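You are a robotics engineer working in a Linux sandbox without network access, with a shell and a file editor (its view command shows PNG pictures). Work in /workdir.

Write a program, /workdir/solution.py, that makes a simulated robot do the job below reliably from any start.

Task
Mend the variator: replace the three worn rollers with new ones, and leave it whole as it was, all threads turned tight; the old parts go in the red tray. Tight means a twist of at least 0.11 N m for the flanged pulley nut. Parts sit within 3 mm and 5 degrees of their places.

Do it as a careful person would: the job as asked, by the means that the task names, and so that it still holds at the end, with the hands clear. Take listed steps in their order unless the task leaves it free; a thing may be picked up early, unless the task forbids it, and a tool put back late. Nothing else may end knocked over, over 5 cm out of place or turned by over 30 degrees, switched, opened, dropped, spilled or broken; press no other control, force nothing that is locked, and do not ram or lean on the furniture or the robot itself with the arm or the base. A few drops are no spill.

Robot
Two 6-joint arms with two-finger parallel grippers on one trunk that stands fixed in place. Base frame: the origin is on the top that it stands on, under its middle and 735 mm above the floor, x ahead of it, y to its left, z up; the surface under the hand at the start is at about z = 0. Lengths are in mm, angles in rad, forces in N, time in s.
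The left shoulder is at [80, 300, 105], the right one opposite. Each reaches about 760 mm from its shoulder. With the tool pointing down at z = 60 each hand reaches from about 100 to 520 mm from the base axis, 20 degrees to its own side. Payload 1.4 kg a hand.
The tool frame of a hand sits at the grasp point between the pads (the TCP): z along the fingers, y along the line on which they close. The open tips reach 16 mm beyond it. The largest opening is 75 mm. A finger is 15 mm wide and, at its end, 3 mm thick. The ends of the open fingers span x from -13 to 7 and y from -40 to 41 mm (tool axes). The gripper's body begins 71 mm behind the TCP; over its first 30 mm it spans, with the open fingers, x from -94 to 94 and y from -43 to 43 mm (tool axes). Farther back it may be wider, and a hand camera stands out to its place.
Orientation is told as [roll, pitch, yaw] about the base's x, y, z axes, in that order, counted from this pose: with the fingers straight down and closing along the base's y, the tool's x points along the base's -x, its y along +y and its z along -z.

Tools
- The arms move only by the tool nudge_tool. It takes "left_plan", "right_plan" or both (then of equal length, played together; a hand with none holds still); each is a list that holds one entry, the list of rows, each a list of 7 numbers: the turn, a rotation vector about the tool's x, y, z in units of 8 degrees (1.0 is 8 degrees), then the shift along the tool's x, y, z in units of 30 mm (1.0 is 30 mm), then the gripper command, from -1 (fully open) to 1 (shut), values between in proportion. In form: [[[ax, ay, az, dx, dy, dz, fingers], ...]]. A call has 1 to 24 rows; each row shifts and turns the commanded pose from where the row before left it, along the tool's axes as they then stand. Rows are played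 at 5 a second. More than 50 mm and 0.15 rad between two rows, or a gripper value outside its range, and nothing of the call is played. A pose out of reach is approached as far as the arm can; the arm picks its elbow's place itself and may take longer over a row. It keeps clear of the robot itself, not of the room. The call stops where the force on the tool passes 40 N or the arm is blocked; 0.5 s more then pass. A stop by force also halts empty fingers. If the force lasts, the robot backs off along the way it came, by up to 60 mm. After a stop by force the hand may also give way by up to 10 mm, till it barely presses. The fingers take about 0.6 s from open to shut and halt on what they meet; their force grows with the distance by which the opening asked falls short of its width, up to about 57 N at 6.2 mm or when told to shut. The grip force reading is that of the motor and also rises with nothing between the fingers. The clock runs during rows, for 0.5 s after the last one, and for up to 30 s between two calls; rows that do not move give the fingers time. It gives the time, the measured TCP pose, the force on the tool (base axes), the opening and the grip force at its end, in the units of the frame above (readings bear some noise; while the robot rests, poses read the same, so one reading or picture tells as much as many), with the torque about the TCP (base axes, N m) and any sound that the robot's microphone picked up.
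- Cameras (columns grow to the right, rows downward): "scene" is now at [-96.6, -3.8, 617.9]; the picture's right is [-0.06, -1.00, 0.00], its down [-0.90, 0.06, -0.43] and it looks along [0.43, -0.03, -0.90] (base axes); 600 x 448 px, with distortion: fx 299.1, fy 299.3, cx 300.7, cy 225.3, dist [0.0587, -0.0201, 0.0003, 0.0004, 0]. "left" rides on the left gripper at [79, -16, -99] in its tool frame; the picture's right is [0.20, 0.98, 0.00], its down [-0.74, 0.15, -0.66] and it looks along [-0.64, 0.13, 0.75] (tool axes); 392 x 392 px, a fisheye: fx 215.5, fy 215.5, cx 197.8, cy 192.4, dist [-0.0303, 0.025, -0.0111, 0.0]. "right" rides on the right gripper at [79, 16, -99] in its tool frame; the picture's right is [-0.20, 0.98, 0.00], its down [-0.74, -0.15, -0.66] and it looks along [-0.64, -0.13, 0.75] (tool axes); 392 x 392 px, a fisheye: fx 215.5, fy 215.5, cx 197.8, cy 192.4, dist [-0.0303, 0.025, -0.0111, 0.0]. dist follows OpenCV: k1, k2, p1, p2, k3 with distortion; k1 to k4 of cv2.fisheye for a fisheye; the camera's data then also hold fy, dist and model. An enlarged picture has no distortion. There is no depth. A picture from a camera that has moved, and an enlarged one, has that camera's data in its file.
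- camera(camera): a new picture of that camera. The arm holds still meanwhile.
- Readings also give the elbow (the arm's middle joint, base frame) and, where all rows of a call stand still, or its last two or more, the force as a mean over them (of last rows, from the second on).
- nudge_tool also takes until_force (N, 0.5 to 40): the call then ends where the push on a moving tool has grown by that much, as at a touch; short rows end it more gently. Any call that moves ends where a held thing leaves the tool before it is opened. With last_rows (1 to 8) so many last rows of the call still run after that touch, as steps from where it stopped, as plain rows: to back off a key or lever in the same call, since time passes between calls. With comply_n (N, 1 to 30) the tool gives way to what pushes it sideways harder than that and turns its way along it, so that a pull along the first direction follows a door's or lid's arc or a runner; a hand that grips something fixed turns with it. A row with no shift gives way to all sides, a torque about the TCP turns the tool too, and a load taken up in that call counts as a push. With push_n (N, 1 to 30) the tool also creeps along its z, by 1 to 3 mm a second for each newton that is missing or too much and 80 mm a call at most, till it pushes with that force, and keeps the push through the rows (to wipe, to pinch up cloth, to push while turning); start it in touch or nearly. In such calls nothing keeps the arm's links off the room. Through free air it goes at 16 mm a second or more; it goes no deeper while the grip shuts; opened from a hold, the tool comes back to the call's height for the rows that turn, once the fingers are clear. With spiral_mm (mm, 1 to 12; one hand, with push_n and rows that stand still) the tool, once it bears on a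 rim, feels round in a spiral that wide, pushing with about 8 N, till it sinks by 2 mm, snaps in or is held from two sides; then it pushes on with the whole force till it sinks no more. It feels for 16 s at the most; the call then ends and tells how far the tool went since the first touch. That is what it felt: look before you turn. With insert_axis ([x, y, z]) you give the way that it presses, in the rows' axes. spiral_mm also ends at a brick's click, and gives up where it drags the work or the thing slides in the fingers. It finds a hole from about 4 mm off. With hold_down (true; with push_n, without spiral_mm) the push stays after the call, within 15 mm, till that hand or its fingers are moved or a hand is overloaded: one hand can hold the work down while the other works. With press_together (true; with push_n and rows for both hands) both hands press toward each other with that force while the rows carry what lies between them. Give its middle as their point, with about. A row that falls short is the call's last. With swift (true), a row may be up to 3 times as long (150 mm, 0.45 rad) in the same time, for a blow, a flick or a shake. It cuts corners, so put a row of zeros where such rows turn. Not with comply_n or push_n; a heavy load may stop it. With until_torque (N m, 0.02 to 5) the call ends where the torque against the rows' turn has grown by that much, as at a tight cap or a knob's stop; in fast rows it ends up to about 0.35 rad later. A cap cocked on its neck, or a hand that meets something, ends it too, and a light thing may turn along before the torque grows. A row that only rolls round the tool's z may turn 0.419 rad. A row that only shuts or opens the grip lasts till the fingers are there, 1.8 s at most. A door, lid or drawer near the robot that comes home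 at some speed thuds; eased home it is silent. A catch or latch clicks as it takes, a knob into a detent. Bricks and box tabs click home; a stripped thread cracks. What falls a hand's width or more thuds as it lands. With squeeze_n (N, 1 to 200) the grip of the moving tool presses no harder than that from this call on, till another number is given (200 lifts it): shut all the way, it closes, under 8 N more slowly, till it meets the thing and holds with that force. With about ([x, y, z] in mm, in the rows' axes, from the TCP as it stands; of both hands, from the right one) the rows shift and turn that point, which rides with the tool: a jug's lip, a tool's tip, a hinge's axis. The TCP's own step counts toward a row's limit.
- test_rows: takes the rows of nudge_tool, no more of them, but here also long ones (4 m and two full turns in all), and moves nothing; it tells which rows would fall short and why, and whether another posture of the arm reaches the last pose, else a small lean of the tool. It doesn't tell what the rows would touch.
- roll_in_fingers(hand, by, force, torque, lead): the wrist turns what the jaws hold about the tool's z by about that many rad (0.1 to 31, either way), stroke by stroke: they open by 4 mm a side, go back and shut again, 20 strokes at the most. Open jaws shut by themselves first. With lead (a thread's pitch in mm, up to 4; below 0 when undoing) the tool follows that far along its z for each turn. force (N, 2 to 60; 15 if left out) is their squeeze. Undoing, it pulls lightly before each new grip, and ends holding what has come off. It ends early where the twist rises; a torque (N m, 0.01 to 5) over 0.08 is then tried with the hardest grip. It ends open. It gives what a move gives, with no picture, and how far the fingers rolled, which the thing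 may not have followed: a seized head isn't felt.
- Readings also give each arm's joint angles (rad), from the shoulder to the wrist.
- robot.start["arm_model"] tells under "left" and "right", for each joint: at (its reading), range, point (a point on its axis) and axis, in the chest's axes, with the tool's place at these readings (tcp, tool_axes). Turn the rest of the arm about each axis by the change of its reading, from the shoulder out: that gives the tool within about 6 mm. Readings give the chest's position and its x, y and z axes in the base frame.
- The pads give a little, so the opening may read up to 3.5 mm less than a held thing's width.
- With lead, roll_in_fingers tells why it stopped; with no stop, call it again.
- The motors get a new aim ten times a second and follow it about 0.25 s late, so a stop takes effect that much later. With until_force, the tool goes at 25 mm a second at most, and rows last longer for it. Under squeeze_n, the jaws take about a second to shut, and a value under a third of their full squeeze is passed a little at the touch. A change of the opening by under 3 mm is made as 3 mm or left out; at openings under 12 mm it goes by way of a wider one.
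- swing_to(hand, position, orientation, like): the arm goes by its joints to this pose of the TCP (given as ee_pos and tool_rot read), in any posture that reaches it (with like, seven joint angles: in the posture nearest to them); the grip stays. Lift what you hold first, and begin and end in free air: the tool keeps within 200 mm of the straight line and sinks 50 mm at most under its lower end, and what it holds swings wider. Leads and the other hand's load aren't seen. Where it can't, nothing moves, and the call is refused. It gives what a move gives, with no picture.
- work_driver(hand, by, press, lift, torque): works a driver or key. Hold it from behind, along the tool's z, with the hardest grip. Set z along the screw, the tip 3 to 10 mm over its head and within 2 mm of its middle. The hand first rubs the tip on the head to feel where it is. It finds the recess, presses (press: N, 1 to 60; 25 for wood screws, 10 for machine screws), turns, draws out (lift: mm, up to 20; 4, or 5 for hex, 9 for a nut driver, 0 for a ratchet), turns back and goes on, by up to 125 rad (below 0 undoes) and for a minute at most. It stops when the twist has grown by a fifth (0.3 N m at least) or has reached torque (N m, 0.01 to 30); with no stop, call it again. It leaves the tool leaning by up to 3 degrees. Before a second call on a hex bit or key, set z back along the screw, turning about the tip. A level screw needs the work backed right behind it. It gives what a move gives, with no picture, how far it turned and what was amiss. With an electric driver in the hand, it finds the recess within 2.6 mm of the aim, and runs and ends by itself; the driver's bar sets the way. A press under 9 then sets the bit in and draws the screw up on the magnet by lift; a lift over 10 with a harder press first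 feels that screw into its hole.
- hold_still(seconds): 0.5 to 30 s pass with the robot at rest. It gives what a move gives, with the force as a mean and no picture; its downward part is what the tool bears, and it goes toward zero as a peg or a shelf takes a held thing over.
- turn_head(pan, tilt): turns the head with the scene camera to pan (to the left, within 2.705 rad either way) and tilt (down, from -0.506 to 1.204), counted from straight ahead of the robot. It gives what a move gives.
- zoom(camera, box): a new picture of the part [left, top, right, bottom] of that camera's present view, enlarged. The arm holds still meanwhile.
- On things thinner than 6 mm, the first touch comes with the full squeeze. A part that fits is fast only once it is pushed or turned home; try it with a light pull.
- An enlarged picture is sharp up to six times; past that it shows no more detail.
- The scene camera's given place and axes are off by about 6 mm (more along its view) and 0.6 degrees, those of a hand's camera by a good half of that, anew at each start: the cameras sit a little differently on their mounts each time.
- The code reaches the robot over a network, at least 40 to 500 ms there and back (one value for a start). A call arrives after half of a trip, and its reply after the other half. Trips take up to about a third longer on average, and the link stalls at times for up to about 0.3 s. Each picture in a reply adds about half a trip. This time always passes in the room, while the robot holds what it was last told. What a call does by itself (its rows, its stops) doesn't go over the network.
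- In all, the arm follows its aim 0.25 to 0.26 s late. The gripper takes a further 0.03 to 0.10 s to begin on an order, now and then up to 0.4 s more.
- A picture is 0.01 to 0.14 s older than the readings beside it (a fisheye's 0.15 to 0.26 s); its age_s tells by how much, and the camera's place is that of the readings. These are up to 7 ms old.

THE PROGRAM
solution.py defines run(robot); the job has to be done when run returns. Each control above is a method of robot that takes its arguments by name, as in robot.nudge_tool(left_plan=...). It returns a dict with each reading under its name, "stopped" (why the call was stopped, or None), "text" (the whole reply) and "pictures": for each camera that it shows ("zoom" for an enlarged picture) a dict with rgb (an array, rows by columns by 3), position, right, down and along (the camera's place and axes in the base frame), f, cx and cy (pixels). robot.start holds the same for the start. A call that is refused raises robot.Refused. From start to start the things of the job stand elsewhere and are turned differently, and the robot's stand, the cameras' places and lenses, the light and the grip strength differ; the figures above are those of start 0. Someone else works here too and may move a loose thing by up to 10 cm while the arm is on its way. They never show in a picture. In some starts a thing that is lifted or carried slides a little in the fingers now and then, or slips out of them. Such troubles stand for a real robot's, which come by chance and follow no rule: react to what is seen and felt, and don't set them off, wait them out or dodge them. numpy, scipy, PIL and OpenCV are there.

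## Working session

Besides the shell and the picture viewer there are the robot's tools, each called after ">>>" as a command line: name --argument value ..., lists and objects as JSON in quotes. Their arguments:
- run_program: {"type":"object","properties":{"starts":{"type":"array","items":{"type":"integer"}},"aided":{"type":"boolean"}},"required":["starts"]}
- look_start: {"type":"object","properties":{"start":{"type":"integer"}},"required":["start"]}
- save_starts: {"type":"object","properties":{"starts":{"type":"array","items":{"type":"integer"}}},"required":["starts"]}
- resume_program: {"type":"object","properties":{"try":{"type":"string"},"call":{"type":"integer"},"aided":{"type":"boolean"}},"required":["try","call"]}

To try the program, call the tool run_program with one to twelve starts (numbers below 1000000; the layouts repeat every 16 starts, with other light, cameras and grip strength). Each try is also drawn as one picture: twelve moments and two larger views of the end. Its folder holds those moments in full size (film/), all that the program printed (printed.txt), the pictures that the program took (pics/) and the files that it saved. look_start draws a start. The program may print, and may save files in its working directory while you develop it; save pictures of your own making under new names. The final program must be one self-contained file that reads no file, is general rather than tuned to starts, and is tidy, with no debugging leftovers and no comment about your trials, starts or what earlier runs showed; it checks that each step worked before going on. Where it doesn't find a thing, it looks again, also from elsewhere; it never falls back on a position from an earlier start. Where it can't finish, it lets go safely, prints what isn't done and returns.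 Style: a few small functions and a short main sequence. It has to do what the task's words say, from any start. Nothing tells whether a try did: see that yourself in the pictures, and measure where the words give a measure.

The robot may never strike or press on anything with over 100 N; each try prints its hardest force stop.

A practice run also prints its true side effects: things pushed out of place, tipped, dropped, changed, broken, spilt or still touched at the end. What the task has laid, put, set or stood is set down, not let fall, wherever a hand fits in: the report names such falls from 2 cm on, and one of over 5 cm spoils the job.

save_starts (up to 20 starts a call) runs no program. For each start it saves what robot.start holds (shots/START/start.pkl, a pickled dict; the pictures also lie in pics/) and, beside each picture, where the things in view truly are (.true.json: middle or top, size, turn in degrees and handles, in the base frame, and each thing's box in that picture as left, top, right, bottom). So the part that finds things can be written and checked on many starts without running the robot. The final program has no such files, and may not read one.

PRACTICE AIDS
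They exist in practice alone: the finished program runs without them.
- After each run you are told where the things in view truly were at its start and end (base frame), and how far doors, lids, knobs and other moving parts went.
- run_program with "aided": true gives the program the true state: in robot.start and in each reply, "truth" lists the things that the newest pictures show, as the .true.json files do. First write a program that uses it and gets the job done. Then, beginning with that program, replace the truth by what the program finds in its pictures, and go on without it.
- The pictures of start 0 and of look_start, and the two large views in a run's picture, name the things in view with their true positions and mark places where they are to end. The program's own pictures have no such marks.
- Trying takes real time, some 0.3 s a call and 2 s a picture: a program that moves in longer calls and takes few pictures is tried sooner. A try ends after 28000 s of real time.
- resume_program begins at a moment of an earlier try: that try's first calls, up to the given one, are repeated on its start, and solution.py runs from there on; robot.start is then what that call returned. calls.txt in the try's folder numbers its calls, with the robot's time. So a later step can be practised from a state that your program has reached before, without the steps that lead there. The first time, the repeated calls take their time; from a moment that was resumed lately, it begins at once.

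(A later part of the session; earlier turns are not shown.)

```bash
cd /workdir; ls; ls src dev; wc -l src/*.py dev/*.py
```

```text
dev
pics
runs
shots
solution.py
src
start0
dev:
__pycache__
base.py
build.py
core.py
devsol.py
dv.py
ed.py
fit.py
kin.py
loc.py
mont.py
rp.py
src_v1
sv.py
t1.py
t10.py
t11.py
t12.py
t13.py
t14.py
t15.py
t16.py
t17.py
t18.py
t19.py
t2.py
t20.py
t21.py
t22.py
t23.py
t24.py
t25.py
t26.py
t27.py
t28.py
t29.py
t3.py
t4.py
t5.py
t6.py
t7.py
t8.py
t9.py
v1_solution.py
views.py
vis.py

src:
a_geom.py
b_vision.py
c_hand.py
d_scene.py
e_job.py
f_rollers.py
g_main.py
   104 src/a_geom.py
   256 src/b_vision.py
   290 src/c_hand.py
   172 src/d_scene.py
   183 src/e_job.py
   202 src/f_rollers.py
    28 src/g_main.py
    43 dev/base.py
     3 dev/build.py
  1123 dev/core.py
     4 dev/devsol.py
   147 dev/dv.py
     6 dev/ed.py
    32 dev/fit.py
    33 dev/kin.py
    44 dev/loc.py
    12 dev/mont.py
     8 dev/rp.py
     8 dev/sv.py
    12 dev/t1.py
     5 dev/t10.py
    18 dev/t11.py
     4 dev/t12.py
    20 dev/t13.py
    10 dev/t14.py
    23 dev/t15.py
    19 dev/t16.py
    10 dev/t17.py
    12 dev/t18.py
    38 dev/t19.py
    62 dev/t2.py
     6 dev/t20.py
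    21 dev/t21.py
     5 dev/t22.py
     6 dev/t23.py
    12 dev/t24.py
    10 dev/t25.py
    15 dev/t26.py
    14 dev/t27.py
    18 dev/t28.py
    18 dev/t29.py
    12 dev/t3.py
    38 dev/t4.py
    22 dev/t5.py
    19 dev/t6.py
    17 dev/t7.py
    29 dev/t8.py
     5 dev/t9.py
  1123 dev/v1_solution.py
    15 dev/views.py
    59 dev/vis.py
  4395 total
```

```bash
cd /workdir; cat src/a_geom.py src/b_vision.py
```

```text
"""Mends a scooter variator: nut and ramp plate off, worn rollers out, new ones in, plate and nut back on.

Lengths are in mm and angles in rad; poses are 4 x 4 matrices. The arms' readings are some millimetres and degrees
off, so each hand keeps an estimate of its error, which it renews whenever its camera sees the variator.
"""
import itertools
from contextlib import suppress
from dataclasses import dataclass

import cv2
import numpy as np
from scipy.ndimage import map_coordinates
from scipy.spatial.transform import Rotation

UP = np.array([0., 0., 1.])
DOWN = np.diag([-1., 1., -1.])
TIP = 16.


class Mishap(Exception):
    """A try has failed; the step may look again and start anew."""


class Trouble(Exception):
    """A step has failed for good."""


# ---------------------------------------------------------------- poses

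def turn(vector):
    return cv2.Rodrigues(np.asarray(vector, float))[0]


def pose(position=(0, 0, 0), rotation=np.eye(3)):
    T = np.eye(4)
    T[:3, :3], T[:3, 3] = rotation, position
    return T


def upright(position, yaw=0.):
    return pose(position, turn(yaw * UP))


def hand_pose(point, yaw, pitch=0., lean=0., short=0.):
    """The tool's pose with the fingertips this short of a point; pitch is about the line on which they close."""
    return pose(point, turn(yaw * UP) @ turn([0, pitch, 0]) @ DOWN @ turn([lean, 0, 0])) @ pose([0, 0, -TIP - short])


def place(T, points):
    return np.asarray(points, float) @ T[:3, :3].T + T[:3, 3]


def moved(T, step):
    """T shifted by step[:3] and turned on the spot by step[3:], both in the base's axes."""
    step = np.r_[step, np.zeros(6 - len(step))]
    return pose(T[:3, 3] + step[:3], turn(step[3:]) @ T[:3, :3])


def step_to(A, B):
    return np.r_[B[:3, 3] - A[:3, 3], Rotation.from_matrix(B[:3, :3] @ A[:3, :3].T).as_rotvec()]


def stepped(poses, pace, swing):
    """The poses, with so many between them that no step is longer than pace or turns by more than swing."""
    way = [poses[0]]
    for A, B in itertools.pairwise(poses):
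        whole = step_to(A, B)
        count = int(max(np.linalg.norm(whole[:3]) / pace, np.linalg.norm(whole[3:]) / swing)) + 1
        way += [moved(A, whole * (k + 1) / count) for k in range(count)]
    return way


def carried(offset):
    """The matrix that takes a small step of a body at one point to its step at another point, offset from it."""
    M = np.eye(6)
    M[:3, 3:] = np.cross(np.eye(3), offset).T
    return M


def wrap(angle, period=2 * np.pi):
    return (angle + period / 2) % period - period / 2


def heading(vector):
    return np.arctan2(vector[1], vector[0])


def apart(a, b):
    """The distance between points as seen from above."""
    return np.linalg.norm(np.asarray(a)[..., :2] - np.asarray(b)[..., :2], axis=-1)


def flat(angle):
    return np.array([np.cos(angle), np.sin(angle), 0.])


def spread(*sigmas):
    return np.diag(np.square(sigmas))


def grid(*ranges):
    return np.array(list(itertools.product(*ranges)), float)


# ---------------------------------------------------------------- shapes
# A shape is a list of convex parts, each covering those before it: (corners, colour, sign). The sign tells whether
# the part shows more (1) or less (-1) of the colour than what lies around it, or either (0); a part without a colour
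# only covers. A shape may also be a function that gives such a list for the place from which it is seen.

def drum(radius, *heights, at=(0, 0), sides=48):
    angles = np.arange(sides) * 2 * np.pi / sides
    return np.array([[at[0] + radius * np.cos(a), at[1] + radius * np.sin(a), z] for z in heights for a in angles])


# A finger's cross-sections in the tool's frame: z, least x, most x, thickness.
FINGER = np.array([(16, -5.1, 4.5, 3), (15.5, -5.5, 6.3, 3), (-9, -25.3, 7.5, 6.5), (-29, -44, 9, 15),
                   (-41, -62, 10, 20), (-52, -98, 11, 25), (-68, -98, 11, 26)])


def fingers(opening):
    """The corners of the two fingers' convex pieces in the tool's frame, beginning with their ends."""
    return [np.array([(x, side * (opening / 2 + y), z) for z, *xs, thick in FINGER[a:b] for x in xs for y in (0.15, thick)])
            for a, b in ((0, 3), (2, 5), (4, 7)) for side in (-1, 1)]


def hand_points(opening, above=0):
    """Points all over the fingers from this far above their tips, the gripper's body and its camera."""
    cuts = [[np.interp(-z, -FINGER[:, 0], column) for column in FINGER.T] for z in np.arange(TIP - above, -68, -3)]
    points = [grid(np.linspace(low, high, int(high - low) // 5 + 2), side * (opening / 2 + np.array([0, thick / 2, thick])), [z])
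              for z, low, high, thick in cuts for side in (-1, 1)]
    body = grid(np.linspace(-94, 15, 12), np.linspace(-43, 43, 9), (-68, -100))
    return np.vstack([*points, body, grid((64, 82, 100), (-32, -11, 11, 32), (-86, -118))])


def around(count, parts):
    """The parts, repeated evenly round the z axis."""
    return [(place(upright((0, 0, 0), k * 2 * np.pi / count), corners), colour, sign)
            for corners, colour, sign in parts for k in range(count)]


def roller_shape(eye, colour='green', sign=1):
    """A roller about its middle, with its axis along z."""
    body = np.vstack([drum(9.97, -6.6, 6.6, sides=32), drum(9.2, -7.4, 7.4, sides=32)])
    return [(body, colour, sign)] + [(drum(6.9, np.sign(eye[2]) * 7.5, sides=24), colour, -sign)] * int(abs(eye[2]) > 25)


def worn_shape(eye):
    return roller_shape(eye, 'blue', 0)[:1]


def nut_shape(eye):
    """The nut, standing on its flange."""
    flange, hexagon = (drum(13.6, 0.3, 1.7), 'brass', 1), (drum(10.97, 2, 14, sides=6), 'light', 0)
    if eye[2] < 0:
        return [hexagon, flange, (drum(6.2, 0), 'light', 0)]
    return [flange, hexagon, (drum(10.97, 14, sides=6), 'light', 0), (drum(6.2, 14), 'light', 0)]


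CHANNEL_R, CHANNEL_Z, PLATE_Z, NUT_Z, SHAFT_Z, PITCH = 29.5, 70., 77., 101., 114., 1.25
LYING = pose(rotation=turn([np.pi / 2, 0, 0]))
VARIATOR = [(grid((-70, 70), (-70, 70), (0, 8)), 'blue', 1),
            *[(drum(5.3, 10, 12.4, at=at, sides=12), 'blue', -1) for at in grid((-59, 59), (-59, 59))],
            (drum(57.5, 32), None, 0), (drum(57.5, 57.3), 'light', 1), (drum(50.85, 73.25), 'light', 1),
            (drum(47.7, 79.4), None, 0), (drum(14, 90, 115), None, 0)]
SHAFT = [(drum(11, 70, 88), None, 0), (drum(7, 88, SHAFT_Z), None, 0)]
WALLS = [(place(upright((0, 0, 0), np.pi / 6), grid((20, 45), (8.7 * side, 10.9 * side), [69.5])), 'light', 0)
         for side in (-1, 1)]
RIBS = [*around(6, WALLS), *SHAFT]
POSTS = [*around(3, [(grid((40, 48), (-1.75, 1.75), (74, 87)), 'light', 0)]), *SHAFT]
GUIDE = np.vstack([grid((39, 47.7), [3], (0, 6.2)), grid((39, 47.7), [6], [6.2]), [(39, 6, 5), (47.7, 6, 2.4)]])
PLATE_SHAPE = [(drum(47.6, 0.3, 2.4), 'steel', 1), (drum(14, 12, 24), None, 0),
               *around(3, [(grid((39, 49), (-3.1, 3.1), [4]), 'steel', -1)]),
               *around(3, [(GUIDE * [1, side, 1], 'light', 0) for side in (-1, 1)])]


@dataclass(eq=False)
class Part:
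    """A thing that is carried. Its own z axis is the one that it is round about."""
    name: str
    shape: object
    hull: np.ndarray  # points that enclose it
    radius: float
    tilts: tuple  # how its axis may lean when it lies loose, beginning with the way that it should
    period: float  # the turn about its axis after which it looks the same; 0 if it is round
    tint: tuple  # the least and the most blue and green that it shows
    aside: tuple  # about where it is laid down for a while, on the left hand's side


NEW = Part('new roller', roller_shape, drum(10, -7.5, 7.5), 12, (np.pi / 2, 0), 0, ((-9, 0.25), (9, 9)), (140, 120))
WORN = Part('worn roller', worn_shape, NEW.hull, 12, NEW.tilts, 0, ((-0.42, -0.1), (-0.15, 0.02)), (140, 120))
NUT = Part('nut', nut_shape, np.vstack([drum(13.6, 0, 2), drum(11, 14)]), 14, (0, 1.85, np.pi), np.pi / 3,
           ((-9, 0.05), (-0.62, 0.4)), (240, 300))
PLATE = Part('ramp plate', PLATE_SHAPE, np.vstack([drum(47.6, 0, 6), drum(14, 24)]), 48, (0, 0.22, 0.5, 0.8), 2 * np.pi / 3,
             ((-0.14, -0.06), (0.3, 0.06)), (120, 135))


def turns_of(part, T):
    """The part's pose T, turned in small steps about its own axis."""
    return [T @ upright((0, 0, 0), angle) for angle in np.arange(-0.5, 0.5, 0.1 if part is NUT else 0.04) * part.period]


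# ---------------------------------------------------------------- pictures

def signed(sign, values):
    return sign * values if sign else np.abs(values)


class View:
    """An enlarged picture, the pose of its camera, and the parts that hide things in it."""

    def __init__(self, picture, camera, covers=()):
        self.camera, self.covers = camera, list(covers)
        self.f, self.middle = picture['f'], np.array([picture['cx'], picture['cy']])
        r, g, b = cv2.GaussianBlur(picture['rgb'].astype(np.float32), (0, 0), 0.7).transpose(2, 0, 1)
        self.colours = dict(light=(r + g + b) / 3, blue=b - r, green=g - (r + b) / 2, red=r - (g + b) / 2,
                            warm=r, steel=b - 1.6 * r, brass=390 * (g - b) / (r + g + b + 60))
        self.size = np.array(r.shape[::-1])

    def project(self, points):
        seen = (points - self.camera[:3, 3]) @ self.camera[:3, :3]
        return self.f * seen[..., :2] / np.maximum(seen[..., 2:], 1) + self.middle

    def point_at(self, pixel, height):
        ray = self.camera[:3, :3] @ np.r_[(np.asarray(pixel) - self.middle) / self.f, 1]
        return self.camera[:3, 3] + ray * (height - self.camera[2, 3]) / min(ray[2], -0.01)

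    def sample(self, colour, pixels):
        return map_coordinates(self.colours[colour], [pixels[..., 1], pixels[..., 0]], order=1, mode='nearest')

    def share(self, colour, points):
        pixels = self.project(points)
        return self.sample(colour, pixels) / (self.sample('light', pixels) + 8)

    def tones(self, points):
        """The shares of blue and green and the logarithm of the light on a grid of points."""
        light = np.log(self.sample('light', self.project(points)) + 8)
        return cv2.GaussianBlur(np.dstack([self.share('blue', points), self.share('green', points), light]), (0, 0), 0.8)

    def shows(self, points, covers=()):
        """Which of the points are in the picture and not behind a cover."""
        hidden = np.zeros(self.size[::-1], np.uint8)
        for cover in [*self.covers, *covers]:
            cv2.fillConvexPoly(hidden, self.hull(cover)[1].round().astype(np.int32), 1)
        pixels, ahead = self.project(points), (points - self.camera[:3, 3]) @ self.camera[:3, 2] > 1
        return ahead & self.holds(pixels) & (map_coordinates(hidden, [pixels[..., 1], pixels[..., 0]], order=0) == 0)

    def holds(self, pixels, margin=3):
        return ((pixels >= margin) & (pixels < self.size - 1 - margin)).all(-1)

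    def hull(self, corners):
        pixels = self.project(corners).clip(-2e4, 2e4)
        order = cv2.convexHull(pixels.astype(np.float32), returnPoints=False)[:, 0]
        return corners[order], pixels[order]

    def outline(self, shape, T, spacing=5):
        """The shape's visible edges: for each part its points, their outward pixel normals, colour and sign."""
        hidden, edges = np.zeros(self.size[::-1], np.uint8), []
        shape = shape(place(np.linalg.inv(T), self.camera[:3, 3])) if callable(shape) else shape
        parts = [(place(T, corners), colour, sign) for corners, colour, sign in shape]
        for corners, colour, sign in reversed(parts + [(cover, None, 0) for cover in self.covers]):
            ends, pixels = self.hull(corners)
            if colour:
                sides = np.roll(pixels, -1, 0) - pixels
                run = np.r_[0, np.cumsum(np.linalg.norm(sides, axis=1))]
                at = np.interp(np.arange(0.5, run[-1], max(spacing, run[-1] / 400)), run, np.arange(len(run)))
                k = at.astype(int)
                points = ends[k] + (at - k)[:, None] * (np.roll(ends, -1, 0) - ends)[k]
                normals = sides[k][:, ::-1] * [1, -1] / np.diff(run)[k, None]
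                u = self.project(points)
                free = self.holds(u)
                free[free] = hidden[tuple(u[free].round().astype(int).T[::-1])] == 0
                edges.append((points[free], normals[free], colour, sign))
            cv2.fillConvexPoly(hidden, pixels.round().astype(np.int32), 1)
            cv2.polylines(hidden, [pixels.round().astype(np.int32)], True, 1, 4)
        return edges

    def contrast(self, colour, pixels, normals, gap):
        inner, outer = pixels - gap * normals, pixels + gap * normals
        level = (self.sample('light', inner) + self.sample('light', outer)) / 2 + 15
        return (self.sample(colour, inner) - self.sample(colour, outer)) / level

    def scores(self, shape, T, steps=np.zeros((1, 6)), gap=2.):
        """How well the shape's edges show, from -1 to 1, with T moved by each of the small steps."""
        marks = []
        for points, normals, colour, sign in self.outline(shape, T, 3 + gap):
            shifted = points + steps[:, None, :3] + np.cross(steps[:, None, 3:], points - T[:3, 3])
            marks.append(np.tanh(3 * signed(sign, self.contrast(colour, self.project(shifted), normals, gap))))
        marks = np.concatenate(marks, 1)
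        return marks.sum(1) / max(marks.shape[1], 10)

    def find(self, shape, guesses, doubt, tries=4):
        """Seeks the shape around the guesses, as far as their covariance allows. Gives what fit gives."""
        steps = np.random.default_rng(0).multivariate_normal(np.zeros(6), 2 * doubt, 300 + 2000 // len(guesses))
        steps[0] = 0
        middle = guesses[0][:3, 3]
        gap = np.clip(0.3 * self.project(middle + steps[:, :3]).std(0).max(), 2, 14)
        marks = np.array([self.scores(shape, T, steps, gap) for T in guesses])
        reaches = [reach for reach in (18, 12, 8, 5) if reach < 2 * gap] + [3, 3, 2, 2]
        fits = [self.fit(shape, guesses[k], doubt, moved(guesses[k], steps[j]), reaches)
                for k, j in zip(*np.unravel_index(np.argsort(-marks, None)[:tries], marks.shape))]
        return max(fits, key=lambda fit: fit[2])

    def match(self, shape, T, reach):
        """Seeks each edge point of the shape within reach pixels: points, normals, pixels found, how many sought."""
        offsets = np.arange(-reach - 0.5, reach + 0.6, 0.5)
        found, sought = [], 0
        for points, normals, colour, sign in self.outline(shape, T):
            line = self.project(points)[:, None] + offsets[:, None] * normals[:, None]
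            rise = signed(sign, self.sample(colour, line - 0.5 * normals[:, None])
                          - self.sample(colour, line + 0.5 * normals[:, None]))
            k = np.argmax(rise * np.exp(-0.5 * (offsets / reach) ** 2), 1).clip(1, len(offsets) - 2)
            i = np.arange(len(k))
            before, peak, after = rise[i, k - 1], rise[i, k], rise[i, k + 1]
            fine = 0.25 * np.clip((before - after) / np.minimum(before - 2 * peak + after, -1e-6), -2, 2)
            pixels = line[i, k] + fine[:, None] * normals
            good = signed(sign, self.contrast(colour, pixels, normals, 1.5)) > 0.07
            good &= peak >= 0.9 * np.maximum(before, after)
            found.append((points[good], normals[good], pixels[good]))
            sought += len(points)
        return *map(np.concatenate, zip(*found)), sought

    def fit(self, shape, guess, doubt, start=None, reaches=(8, 5, 3, 2, 2)):
        """Lays the shape onto its edges, given a guess with its covariance: pose, covariance, share of edges met."""
        T, prior = guess if start is None else start, np.linalg.inv(doubt)
        tiny = np.array([0.05] * 3 + [5e-4] * 3)
        for reach in reaches:
            points, normals, pixels, sought = self.match(shape, T, reach)
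            own = place(np.linalg.inv(T), points)

            def misses(T):
                return ((self.project(place(T, own)) - pixels) * normals).sum(1)

            for _ in range(4):
                miss = misses(T)
                slope = np.array([misses(moved(T, step)) - miss for step in np.diag(tiny)]).T / tiny
                weight = 1 / (1 + (miss / max(0.4, reach / 5)) ** 2) / max(0.7, reach / 3) ** 2
                firmness = slope.T * weight @ slope + prior
                T = moved(T, np.linalg.solve(firmness, prior @ step_to(T, guess) - slope.T * weight @ miss))
        return T, np.linalg.inv(firmness), np.sum(np.abs(misses(T)) < 0.8 + self.f / 2000) / max(sought, 20)


def lens_pose(picture):
    axes = np.array([picture['right'], picture['down'], picture['along']], float).T
    return pose(picture['position'], Rotation.from_matrix(axes).as_matrix())


def enlarge(robot, name, camera, points):
    """An enlarged picture of the part of a camera's view that holds the points."""
    lens = robot.start['pictures'][name]
    seen = place(np.linalg.inv(camera), points)
    off = np.linalg.norm(seen[:, :2], axis=1, keepdims=True) + 1e-9
    angle = np.arctan2(off, seen[:, 2:])
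    radius = angle if lens.get('model') == 'fisheye' else np.tan(np.minimum(angle, 1.3))
    size = np.array(lens['rgb'].shape[1::-1])
    pixels = (lens['f'] * radius * seen[:, :2] / off + [lens['cx'], lens['cy']]).clip(0, size)
    extent = size * np.clip(max(np.ptp(pixels, axis=0) / size), 1 / 6, 1)
    corner = ((pixels.min(0) + pixels.max(0) - extent) / 2).clip(0, size - extent)
    return robot.zoom(camera=name, box=[int(v) for v in (*corner, *(corner + extent))])['pictures']['zoom']
```

```bash
cd /workdir; cat src/c_hand.py
```

```text
# ---------------------------------------------------------------- hands

class Hand:
    """One arm with its gripper and camera. All poses given to it and by it are true ones, as far as it knows."""

    JOINTS = [0, 1, 3, 4, 5, 6]
    PLAY = np.radians([0.2, 0.15, 0.2, 0.3, 0.3, 0.3])
    STICKING = np.radians([0.08, 0.48, 0.32, 0.2, 0.15, 0.14])  # how far a joint's aim must lead for it to move
    JUMPS = np.radians([0, 1, 0, 0, 0.5, 0])  # a joint that starts with a jump is not used for less than this
    ELBOW_Y = -365.  # beyond this an elbow would come near the wall at the bench's right end

    def __init__(self, robot, side):
        self.robot, self.side, self.reply = robot, side, robot.start
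        model, chest = robot.start['arm_model'][side], np.array(robot.start['chest position'])
        self.axes, self.pivots, self.rest, self.limits = (np.array(model[key])[self.JOINTS]
                                                          for key in ('axis', 'point', 'at', 'range'))
        self.pivots += chest
        self.home, self.goal, self.lead = self.reading, self.reading, np.zeros(6)
        self.mount = np.linalg.inv(self.reading) @ lens_pose(robot.start['pictures'][side])
        self.grip, self.wide, self.load = -1., 75., 0.  # the fingers' command, their last opening, the width gripped
        self.part = self.held = self.source = None  # what it carries, its pose in the hand, and where the hand took it
        # The error's terms: joint offsets, sag, play, the tool's own offset, and that of the whole bench.
        self.error = np.zeros(30)
        self.doubt = spread(*np.radians([1, 1, 1, 1.5, 2.5, 3.5]), *np.radians([0, 1, 5, 10, 5, 0]) / 1000, *self.PLAY,
                            1, 1, 1, *[0.007] * 3, 4, 4, 2, 0.005, 0.005, 0.012)

    def tell(self, name):
        return np.array(self.reply[f'{self.side}_{name}'], float)

    @property
    def reading(self):
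        return pose(self.tell('ee_pos'), Rotation.from_euler('xyz', self.tell('tool_rot')).as_matrix() @ DOWN)

    @property
    def joints(self):
        return self.tell('joint angles')[self.JOINTS]

    @property
    def opening(self):
        return float(self.tell('gripper_width'))

    @property
    def pose(self):
        return moved(self.reading, self.error_terms(self.joints) @ self.error)

    @property
    def miss(self):
        """The step from where the fingertips are to where they were last sent."""
        return step_to(self.pose @ pose(TIP * UP), self.goal @ pose(TIP * UP))

    def bearing(self, point):
        return heading(point - self.pivots[0])

    def chain(self, joints):
        """The tool's pose at these joint angles, its step for a turn of each joint, and the elbow's place."""
        T, axes, pivots = np.eye(4), [], []
        for axis, pivot, angle in zip(self.axes, self.pivots, joints - self.rest):
            axes.append(T[:3, :3] @ axis)
            pivots.append(place(T, pivot))
            R = turn(axis * angle)
            T = T @ pose(pivot - R @ pivot, R)
        T = T @ self.home
        return T, np.c_[np.cross(axes, T[:3, 3] - np.array(pivots)), axes].T, pivots[2]

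    def error_terms(self, joints):
        T, J, _ = self.chain(joints)
        lever = (carried(T[:3, :3] @ [-44, 0, -90]) @ J)[2]
        return np.hstack([J, J * lever, J, np.kron(np.eye(2), T[:3, :3]), carried(T[:3, 3] - [250, 0, 0])])

    def solve(self, T, joints=None):
        """The joint readings that bring the tool to T, and how far they stay from their limits (-1: there are none)."""
        if joints is None:
            bearing = self.bearing(T[:3, 3] - 44 * T[:3, 0] - 150 * T[:3, 2])
            roll = wrap(heading(T[:3, 1]) - np.pi / 2 - bearing)
            joints = np.array([bearing * self.axes[0, 2], 0.3, 1.5, 1.3, np.pi / 2, roll * self.axes[5, 2]])
        for _ in range(25):
            at, J, elbow = self.chain(joints)
            miss = step_to(moved(at, self.error_terms(joints) @ self.error), T)
            change = np.linalg.lstsq(J, miss, rcond=None)[0]
            joints = joints + change / max(1, np.abs(change).max() / 0.4)
            if np.abs(change).max() < 2e-4:
                slack = min(*(joints - self.limits[:, 0]), *(self.limits[:, 1] - joints), (elbow[1] - self.ELBOW_Y) / 260)
                return joints, max(slack, -0.9)
        return joints, -1.

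    def trace(self, poses):
        """The joint readings along these poses, and the least slack after the first."""
        way = [self.solve(poses[0], self.joints)]
        for T in poses[1:]:
            way.append(self.solve(T, way[-1][0]))
        return np.array([joints for joints, _ in way]), min(slack for _, slack in way[1:])

    def reaches(self, *poses, slack=0.03):
        return all(self.solve(T)[1] > slack for T in poses)

    def leaned(self, T):
        """T, with the fingers leaning away from the shoulder if the wrist cannot bend far enough for it."""
        for _ in range(40):
            joints, slack = self.solve(T)
            if joints[3] < self.limits[3, 1] - 0.02 and slack > -1:
                break
            T = moved(T, np.r_[0, 0, 0, -0.02 * flat(self.bearing(T[:3, 3]) + np.pi / 2)])
        return T

    def call(self, name, **arguments):
        before = self.joints
        self.reply = getattr(self.robot, name)(**arguments)
        change = np.linalg.norm(self.joints - before)
        keep = np.ones(30)
        keep[12:18] = np.exp(-change / 0.6)
        self.error *= keep
        self.doubt *= np.outer(keep, keep)
        self.doubt[12:18, 12:18] += spread(*self.PLAY) * (1 - keep[12] ** 2 + min(0.1, change * 20))
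        self.lead *= not self.reply['stopped']
        if self.load and self.opening < self.load / 2:
            name, self.load, self.part = self.part.name if self.part else 'part', 0., None
            raise Mishap(f'the {name} slipped out of the {self.side} hand')
        return self.reply['stopped']

    def rows(self, aims):
        steps = [step_to(np.eye(4), np.linalg.inv(A) @ B) for A, B in itertools.pairwise(aims)]
        return [[*map(float, np.r_[step[3:] / np.radians(8), step[:3] / 30]), float(self.grip)] for step in steps]

    def play(self, aims, **options):
        """Plays the steps between these aims and a row of rest. Tells why it was stopped, if it was."""
        rows = self.rows(stepped([*aims, aims[-1]], 48, 0.148))
        for first in range(0, len(rows), 24):
            if stopped := self.call('nudge_tool', **{f'{self.side}_plan': [rows[first:first + 24]]}, **options):
                return stopped
        return None

    def spare(self, way):
        """The way in joint angles, with the jumpy joints left still if they would barely move."""
        still = np.ptp(way, axis=0) < self.JUMPS
        T, J, _ = self.chain(way[-1])
        J = np.diag([1, 1, 1, 30, 30, 30]) @ carried(TIP * T[:3, 2]) @ J
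        dropped = (way - way[0]) * still
        return way - dropped + dropped @ (np.linalg.pinv(J * ~still) @ J).T

    def follow(self, poses, pace=30., swing=0.138, **options):
        """Moves by as much as lies between these poses, one after the other, by pace mm and swing rad a row at most."""
        way, slack = self.trace(stepped(poses, pace, swing))
        if slack == -1:
            raise Mishap(f'a way is out of reach of the {self.side} arm')
        self.goal, aims = poses[-1], [self.chain(way[0] + self.lead)[0]]
        for before, after in itertools.pairwise(self.spare(way)):
            self.lead = np.clip(self.lead + 5 * (after - before), -self.STICKING, self.STICKING)
            aims.append(self.chain(after + self.lead)[0])
        stopped = self.play(aims, **options)
        if stopped and not options:
            raise Mishap(f'the {self.side} arm was stopped ({stopped})')
        return stopped

    def check_arrival(self, within):
        if np.linalg.norm(self.miss[:3]) > within:
            raise Mishap(f'the {self.side} hand did not get where it should')

    def lift(self, height, pace=8.):
        pressed = moved(self.pose, np.clip(self.miss[2], -5, 0) * UP)
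        self.follow([pressed, self.leaned(moved(self.pose, height * UP))], pace)

    def ease(self, start, T, *heights):
        """Creeps down the last bit to T, which the sticking joints follow best."""
        self.follow([start] + [moved(T, height * UP) for height in (*heights, 3, 2, 1.5, 1, 0.5, 0)], 8)

    def go(self, T, within=5.):
        """Comes down to T; till the fingertips are that near, it rises a little and comes again."""
        self.ease(self.pose, T)
        for _ in range(3):
            if np.linalg.norm(self.miss * [1, 1, 0.35, 8, 8, 25]) > within:
                self.ease(moved(self.pose, 0.25 * self.miss), T, 8, 8)
        self.check_arrival(7)

    def lower(self, T):
        """Goes slowly down to T, pressing a little if need be. Tells whether it got there."""
        for _ in range(3):
            self.follow([self.pose, T], 1.5)
            if self.miss[2] > -1.5:
                break
        return self.miss[2] > -3

    def aloft(self, T):
        """T at the travelling height, well away from the mast and from the arm's own foot."""
        at = np.r_[T[:2, 3], max(T[2, 3], 155)]
        for centre, radius in ((np.zeros(3), 150), (self.pivots[0], 195)) * 3:
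            at += max(0, radius - apart(at, centre)) * flat(heading(at - centre))
        return self.leaned(pose(at, T[:3, :3]))

    def route(self, start, end):
        """The poses on the way up from start, across and down to end."""
        ends = [self.aloft(T) for T in (start, end)]
        first, last = (self.solve(T)[0] for T in ends)
        count = int(max(np.abs(last - first).max() / 0.26, apart(ends[0][:3, 3], ends[1][:3, 3]) / 64)) + 1
        across = []
        for share in np.linspace(0, 1, count + 1)[1:-1]:
            joints = first + share * (last - first)
            turned = moved(self.chain(joints)[0], self.error_terms(joints) @ self.error)
            across.append(self.aloft(pose(ends[0][:3, 3] * (1 - share) + ends[1][:3, 3] * share, turned[:3, :3])))
        up, down = (self.leaned(moved(T, max(0, 95 - T[2, 3]) * UP)) for T in (start, end))
        return [start, up, ends[0], *across, ends[1], down, self.leaned(end)]

    def travel(self, T):
        self.follow(self.route(self.pose, T), 33)
        self.check_arrival(25)

    def allows(self, T):
        """Whether the arm can travel to T and move a little there without meeting the robot itself."""
        if not self.reaches(T, moved(T, 32 * UP)):
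            return False
        near = [moved(T, 7 * flat(angle) - 4 * UP) for angle in np.arange(4) * np.pi / 2]
        way, slack = self.trace(self.route(self.pose, T) + near)
        rows = self.rows([self.chain(joints)[0] for joints in (way[0], *way[1:][-24:])])
        return slack > -0.03 and 'every row is in reach' in self.robot.test_rows(**{f'{self.side}_plan': [rows]})

    def open_to(self, width):
        self.part, self.load, self.wide, self.grip = None, 0., width, 1 - 2 * width / 75
        self.play([pose()])

    def take(self, width, force):
        """Shuts the fingers on a thing of this width."""
        self.grip = 1.
        self.play([pose()], squeeze_n=force)
        if abs(self.opening - width) > 2.2:
            raise Mishap(f'the {self.side} fingers shut to {self.opening} mm, not {width}')
        self.load = self.opening

    def look(self, points, covered=True):
        """An enlarged view of these points, in which the fingers and, if covered, the part in them hide things."""
        T, covers = self.pose, fingers(self.opening)
        if covered and self.part:
            covers.append(place(self.held, 1.04 * self.part.hull))
        picture = enlarge(self.robot, self.side, T @ self.mount, points)
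        return View(picture, T @ self.mount, [place(T, cover) for cover in covers])

    def spot(self, part, guesses, doubt):
        """The part's pose near the guesses from a new picture, or None."""
        margin = part.radius + 2 + 2.5 * np.sqrt(doubt.diagonal()[:3].max())
        region = np.vstack([drum(margin, 0, sides=8), drum(12, -10, 16, sides=4)])
        T, _, met = self.look(guesses[0][:3, 3] + region, False).find(part.shape, guesses, doubt)
        return T if met > 0.45 else None

    def locate(self, part, guesses, doubt):
        T = self.spot(part, guesses, doubt)
        if T is None:
            raise Mishap(f'the {self.side} camera does not show the {part.name} where it should be')
        return T

    def carry(self, part, T, source):
        """Notes that it now carries the part, which was at T when the hand was at source. The pads have squared it."""
        held = np.linalg.inv(source) @ T
        across = np.sign(held[1, 2]) * UP if abs(held[1, 2]) > 0.7 else flat(heading(held[1, :3]))
        self.held = pose(held[:3, 3] * [1, 0, 1], turn(np.cross(held[:3, :3] @ across, [0, 1, 0])) @ held[:3, :3])
        self.part, self.source = part, source

    def measure_held(self):
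        """Looks how the carried part sits in the fingers, where it may have slid."""
        T = self.pose
        axes = np.kron(np.eye(2), T[:3, :3])
        seen = self.spot(self.part, [T @ self.held], axes @ spread(2, 0.6, 2, 0.012, 0.03, 0.03) @ axes.T)
        if seen is not None:
            self.held = np.linalg.inv(T) @ seen

    def find_fingers(self):
        """Learns where the camera sits from where it shows the open fingertips."""
        parts = fingers(self.opening)
        shape = [(part, 'warm', -1) for part in parts[:2]] + [(part, None, 0) for part in parts[2:]]
        view = View(enlarge(self.robot, self.side, self.mount, grid((25, -20), (-55, 55), [TIP])), self.mount)
        T, _, met = view.find(shape, [pose()], spread(3.5, 3.5, 3.5, 1e-4, 1e-4, 1e-4))
        if met > 0.6:
            self.mount = np.linalg.inv(T) @ self.mount
        return met > 0.6

    def sight(self, variator):
        """Looks at the variator, whose pose is known, and learns the arm's error from it. Gives the view, or None."""
        view = self.look(place(variator, np.vstack([drum(82, 0, sides=8), drum(58, 95, sides=8)])))
        slope = -carried(variator[:3, 3] - self.pose[:3, 3]) @ self.error_terms(self.joints)
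        doubt = slope @ self.doubt @ slope.T + spread(*[0.05] * 3, *[3e-4] * 3)
        seen, left, met = view.find(VARIATOR, [variator], doubt)
        if met < 0.4:
            return None
        gain = self.doubt @ slope.T @ np.linalg.inv(doubt)
        self.doubt = self.doubt - gain @ (doubt - left) @ gain.T
        back = variator @ np.linalg.inv(seen)
        true = back @ self.pose
        for _ in range(2):
            self.error = self.error - gain @ carried(variator[:3, 3] - true[:3, 3]) @ step_to(self.pose, true)
        view.camera, view.covers = back @ view.camera, [place(back, cover) for cover in view.covers]
        return view
```

```bash
cd /workdir; cat src/d_scene.py
```

```text
# ---------------------------------------------------------------- the bench as the head sees it

CELL = 2.
TABLE = np.dstack(np.meshgrid(np.arange(0, 560, CELL), np.arange(-420, 420, CELL), [0], indexing='ij'))


def head_view(robot, camera, points):
    return View(enlarge(robot, 'scene', camera, points), camera)


def find_variator(robot):
    """The variator's pose and the true pose of the head's camera, or None."""
    camera = lens_pose(robot.camera(camera='scene')['pictures']['scene'])
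    view = head_view(robot, camera, grid((40, 520), (-330, 330), [0]))
    steps = grid(np.arange(-140, 190, 5), np.arange(-260, 260, 5), *[[0]] * 4)
    turns = [upright([250, 0, 0], yaw) for yaw in np.radians(np.arange(-45, 45, 6))]
    marks = np.array([view.scores(VARIATOR, T, steps, 4) for T in turns])
    k, j = np.unravel_index(marks.argmax(), marks.shape)
    rough = moved(turns[k], steps[j])
    view = head_view(robot, camera, place(rough, drum(115, 0, 90, sides=8)))
    seen, _, met = view.find(VARIATOR, [rough], spread(6, 6, 4, 0.008, 0.008, 0.06))
    if met < 0.5:
        return None
    # The variator stands upright on the table, so what is seen of its height and tilt is the camera's error.
    off = carried(camera[:3, 3] - seen[:3, 3])
    doubt = np.linalg.inv(off) @ spread(3.5, 3.5, 4.5, 0.006, 0.006, 0.006) @ np.linalg.inv(off).T
    tilt = step_to(upright([*seen[:2, 3], 0], heading(seen[:3, 0])), seen)[2:5]
    true = moved(seen, -doubt[:, 2:5] @ np.linalg.solve(doubt[2:5, 2:5], tilt))
    variator = upright([*true[:2, 3], 0], heading(true[:3, 0]))
    return variator, variator @ np.linalg.inv(seen) @ camera


def depth_in(mask):
    """For each cell of the table, how far it lies inside the mask."""
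    return CELL * cv2.distanceTransform(np.pad(mask, 1).astype(np.uint8), cv2.DIST_L2, 5)[1:-1, 1:-1]


def peak(mask):
    """The point of the table that lies deepest inside the mask, and how deep."""
    depth = depth_in(mask)
    best = np.unravel_index((cv2.GaussianBlur(depth, (0, 0), 1.5) * mask).argmax(), depth.shape)
    return TABLE[best], depth[best]


def tray_spot(view):
    """The point in the tray with the most room around it."""
    points = TABLE + 14 * UP
    spot, room = peak(view.shows(points) & (view.share('red', points) > 0.6))
    if room < 18:
        raise Mishap('the tray was not seen')
    return spot


class Bench:
    """The two hands and what is known of the things before them."""

    def __init__(self, robot):
        self.robot, self.hands = robot, [Hand(robot, side) for side in ('left', 'right')]
        for pan, tilt in (robot.start['head pan, tilt'], (0, 1.05), (0.3, 1.1), (-0.3, 1.1)):
            if not np.allclose((pan, tilt), robot.start['head pan, tilt']):
                robot.turn_head(pan=pan, tilt=tilt)
            if found := find_variator(robot):
                break
        else:
            raise Trouble('the variator was not found')
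        self.variator, self.eye = found
        self.axis = self.variator[:3, 3]
        self.main = min(self.hands, key=lambda hand: apart(hand.pivots[0], self.axis))
        self.ready, self.takers, self.tried = set(), [self.main], []  # hands that are calibrated, hands wanted, grips
        self.posts, self.first_posts, self.seated = 0., None, []  # how the sheave is and was turned, its rollers' hulls
        self.worn, self.binned, self.tight = 0, 0, False
        self.grey = np.median(self.close_view().share('blue', self.axis + drum(55, 57.3)))
        self.first_tones = self.survey().tones(TABLE + 12 * UP)
        self.open = self.heights == 0

    def close_view(self):
        return head_view(self.robot, self.eye, self.axis + drum(62, 55, 105, sides=8))

    def survey(self):
        """Maps from the head's picture how much bare table lies round each point, and how high things may stand."""
        view = head_view(self.robot, self.eye, grid((30, 480), (-380, 380), [0]))
        tones = cv2.GaussianBlur(view.tones(TABLE), (0, 0), 1.2)
        blue, green, light = np.abs(tones - np.median(tones[30:180, 105:-105], (0, 1))).transpose(2, 0, 1)
        wood = (blue < 0.2) & (green < 0.11) & view.shows(TABLE)
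        bare = wood & (green < 0.037) & (light < 0.7)
        low = wood | (green > 0.2)
        self.room, self.overview = depth_in(bare), view
        self.heights = np.where(bare, 0, np.where(low, 18, np.maximum(55, 1.5 * depth_in(~low))))
        self.level(place(self.variator, np.vstack([drum(100, 0), drum(55, 100)])))
        return view

    def level(self, hull):
        """Takes a thing off the map of heights."""
        self.heights[self.overview.shows(TABLE) & ~self.overview.shows(TABLE, [hull])] = 0

    def spots(self, part, view):
        """Where the view shows the part's colour in about its size, other than in its place; the plainest first."""
        points, spots = TABLE + 12 * UP, []
        tones = view.tones(points)
        tint = tones[..., :2] - [self.grey, 0]
        mask = ((tint > part.tint[0]) & (tint < part.tint[1])).all(-1)
        mask = cv2.morphologyEx(mask.astype(np.uint8), cv2.MORPH_CLOSE, np.ones((4, 4)), anchor=(1, 1)) > 0
        mask &= view.shows(points, self.seated) & (apart(points, (0, 0)) < 560)
        if part is not NEW:
            changed = (np.abs(tones - self.first_tones) > (0.1, 0.05, 0.3)).any(-1)
            mask &= changed if view is self.overview else self.open
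        if part is PLATE:
            mask &= view.shows(points, [self.axis + drum(58, 30, 75)])
        if part is WORN:
            mask &= depth_in(view.share('red', points) < 0.6) > 9
        for _ in range(5):
            at, depth = peak(mask)
            if depth < max(3.9, 0.35 * part.radius):
                break
            mask &= apart(points, at) > 1.4 * part.radius
            above = view.point_at(view.project(at + 12 * UP), 85)
            spots.append(above if apart(above, self.axis) < 52 else at + 12 * UP)
        return spots

    def clearance(self, points):
        """How far these points stay from the variator and the mast."""
        solids = [(self.axis, radius, top) for radius, top in ((57.5, 57.5), (51, 73.3), (11, 88), (7, SHAFT_Z))]
        solids += [(self.axis + out * flat(self.posts + k * 2 * np.pi / 3), 1.8, 89) for k in range(3) for out in (41, 44, 47)]
        solids += [((0, 0), 51, 15), ((0, 0), 28, 700)]
        base = (np.abs(place(np.linalg.inv(self.variator), points)) - [70, 70, 8]).max(1).min()
        return min(base, *(np.maximum(apart(points, at) - radius, points[:, 2] - top).min() for at, radius, top in solids))

    def crowding(self, points):
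        """The share of these points that may lie within other things."""
        i, j = ((points - TABLE[0, 0])[:, :2] / CELL).round().astype(int).clip(0, np.array(self.room.shape) - 1).T
        return np.mean((self.heights[i, j] > 0) & (points[:, 2] < self.heights[i, j] + 5))

    def free_spots(self, radius, near):
        """Points of the table with bare room for a thing of this radius, the roomiest and nearest first."""
        points, room = TABLE[::6, ::6].reshape(-1, 3), self.room[::6, ::6].ravel()
        cost = 0.15 * apart(points, near) - np.minimum(room, radius + 30)
        usable = (room > radius + 6) & (apart(points, (0, 0)) > 125) & (points[:, 0] > 50) & (points[:, 0] < 400)
        for hand in self.hands:
            usable &= apart(points, hand.pivots[0]) > 170
        return points[usable][np.argsort(cost[usable])]

    def channel(self, k):
        """The frame of a roller's place, with x outward along its channel."""
        return upright(self.axis, self.posts + np.radians(30 + 60 * k)) @ pose([CHANNEL_R, 0, CHANNEL_Z])

    def rest(self, *hands):
        for hand in hands:
            if apart(hand.pose[:3, 3], hand.home[:3, 3]) > 30:
                hand.travel(hand.home)

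    def use(self, hand):
        """Gives the bench to this hand. The first time, it learns its errors from three views of the variator."""
        self.rest(*set(self.hands) - {hand})
        if hand not in self.ready:
            found = False
            for angle in (0, 1.2, -1.2):
                hand.travel(hand_pose(self.axis + 142 * UP, hand.bearing(self.axis) + angle))
                found = found or hand.find_fingers()
                if found:
                    self.sight(hand)
            if not found:
                raise Mishap(f'the {hand.side} camera does not show the fingers')
            self.ready.add(hand)
        return hand

    def sight(self, hand):
        view = hand.sight(self.variator) or hand.sight(self.variator)
        if not view:
            raise Mishap(f'the {hand.side} camera does not show the variator')
        return view
```

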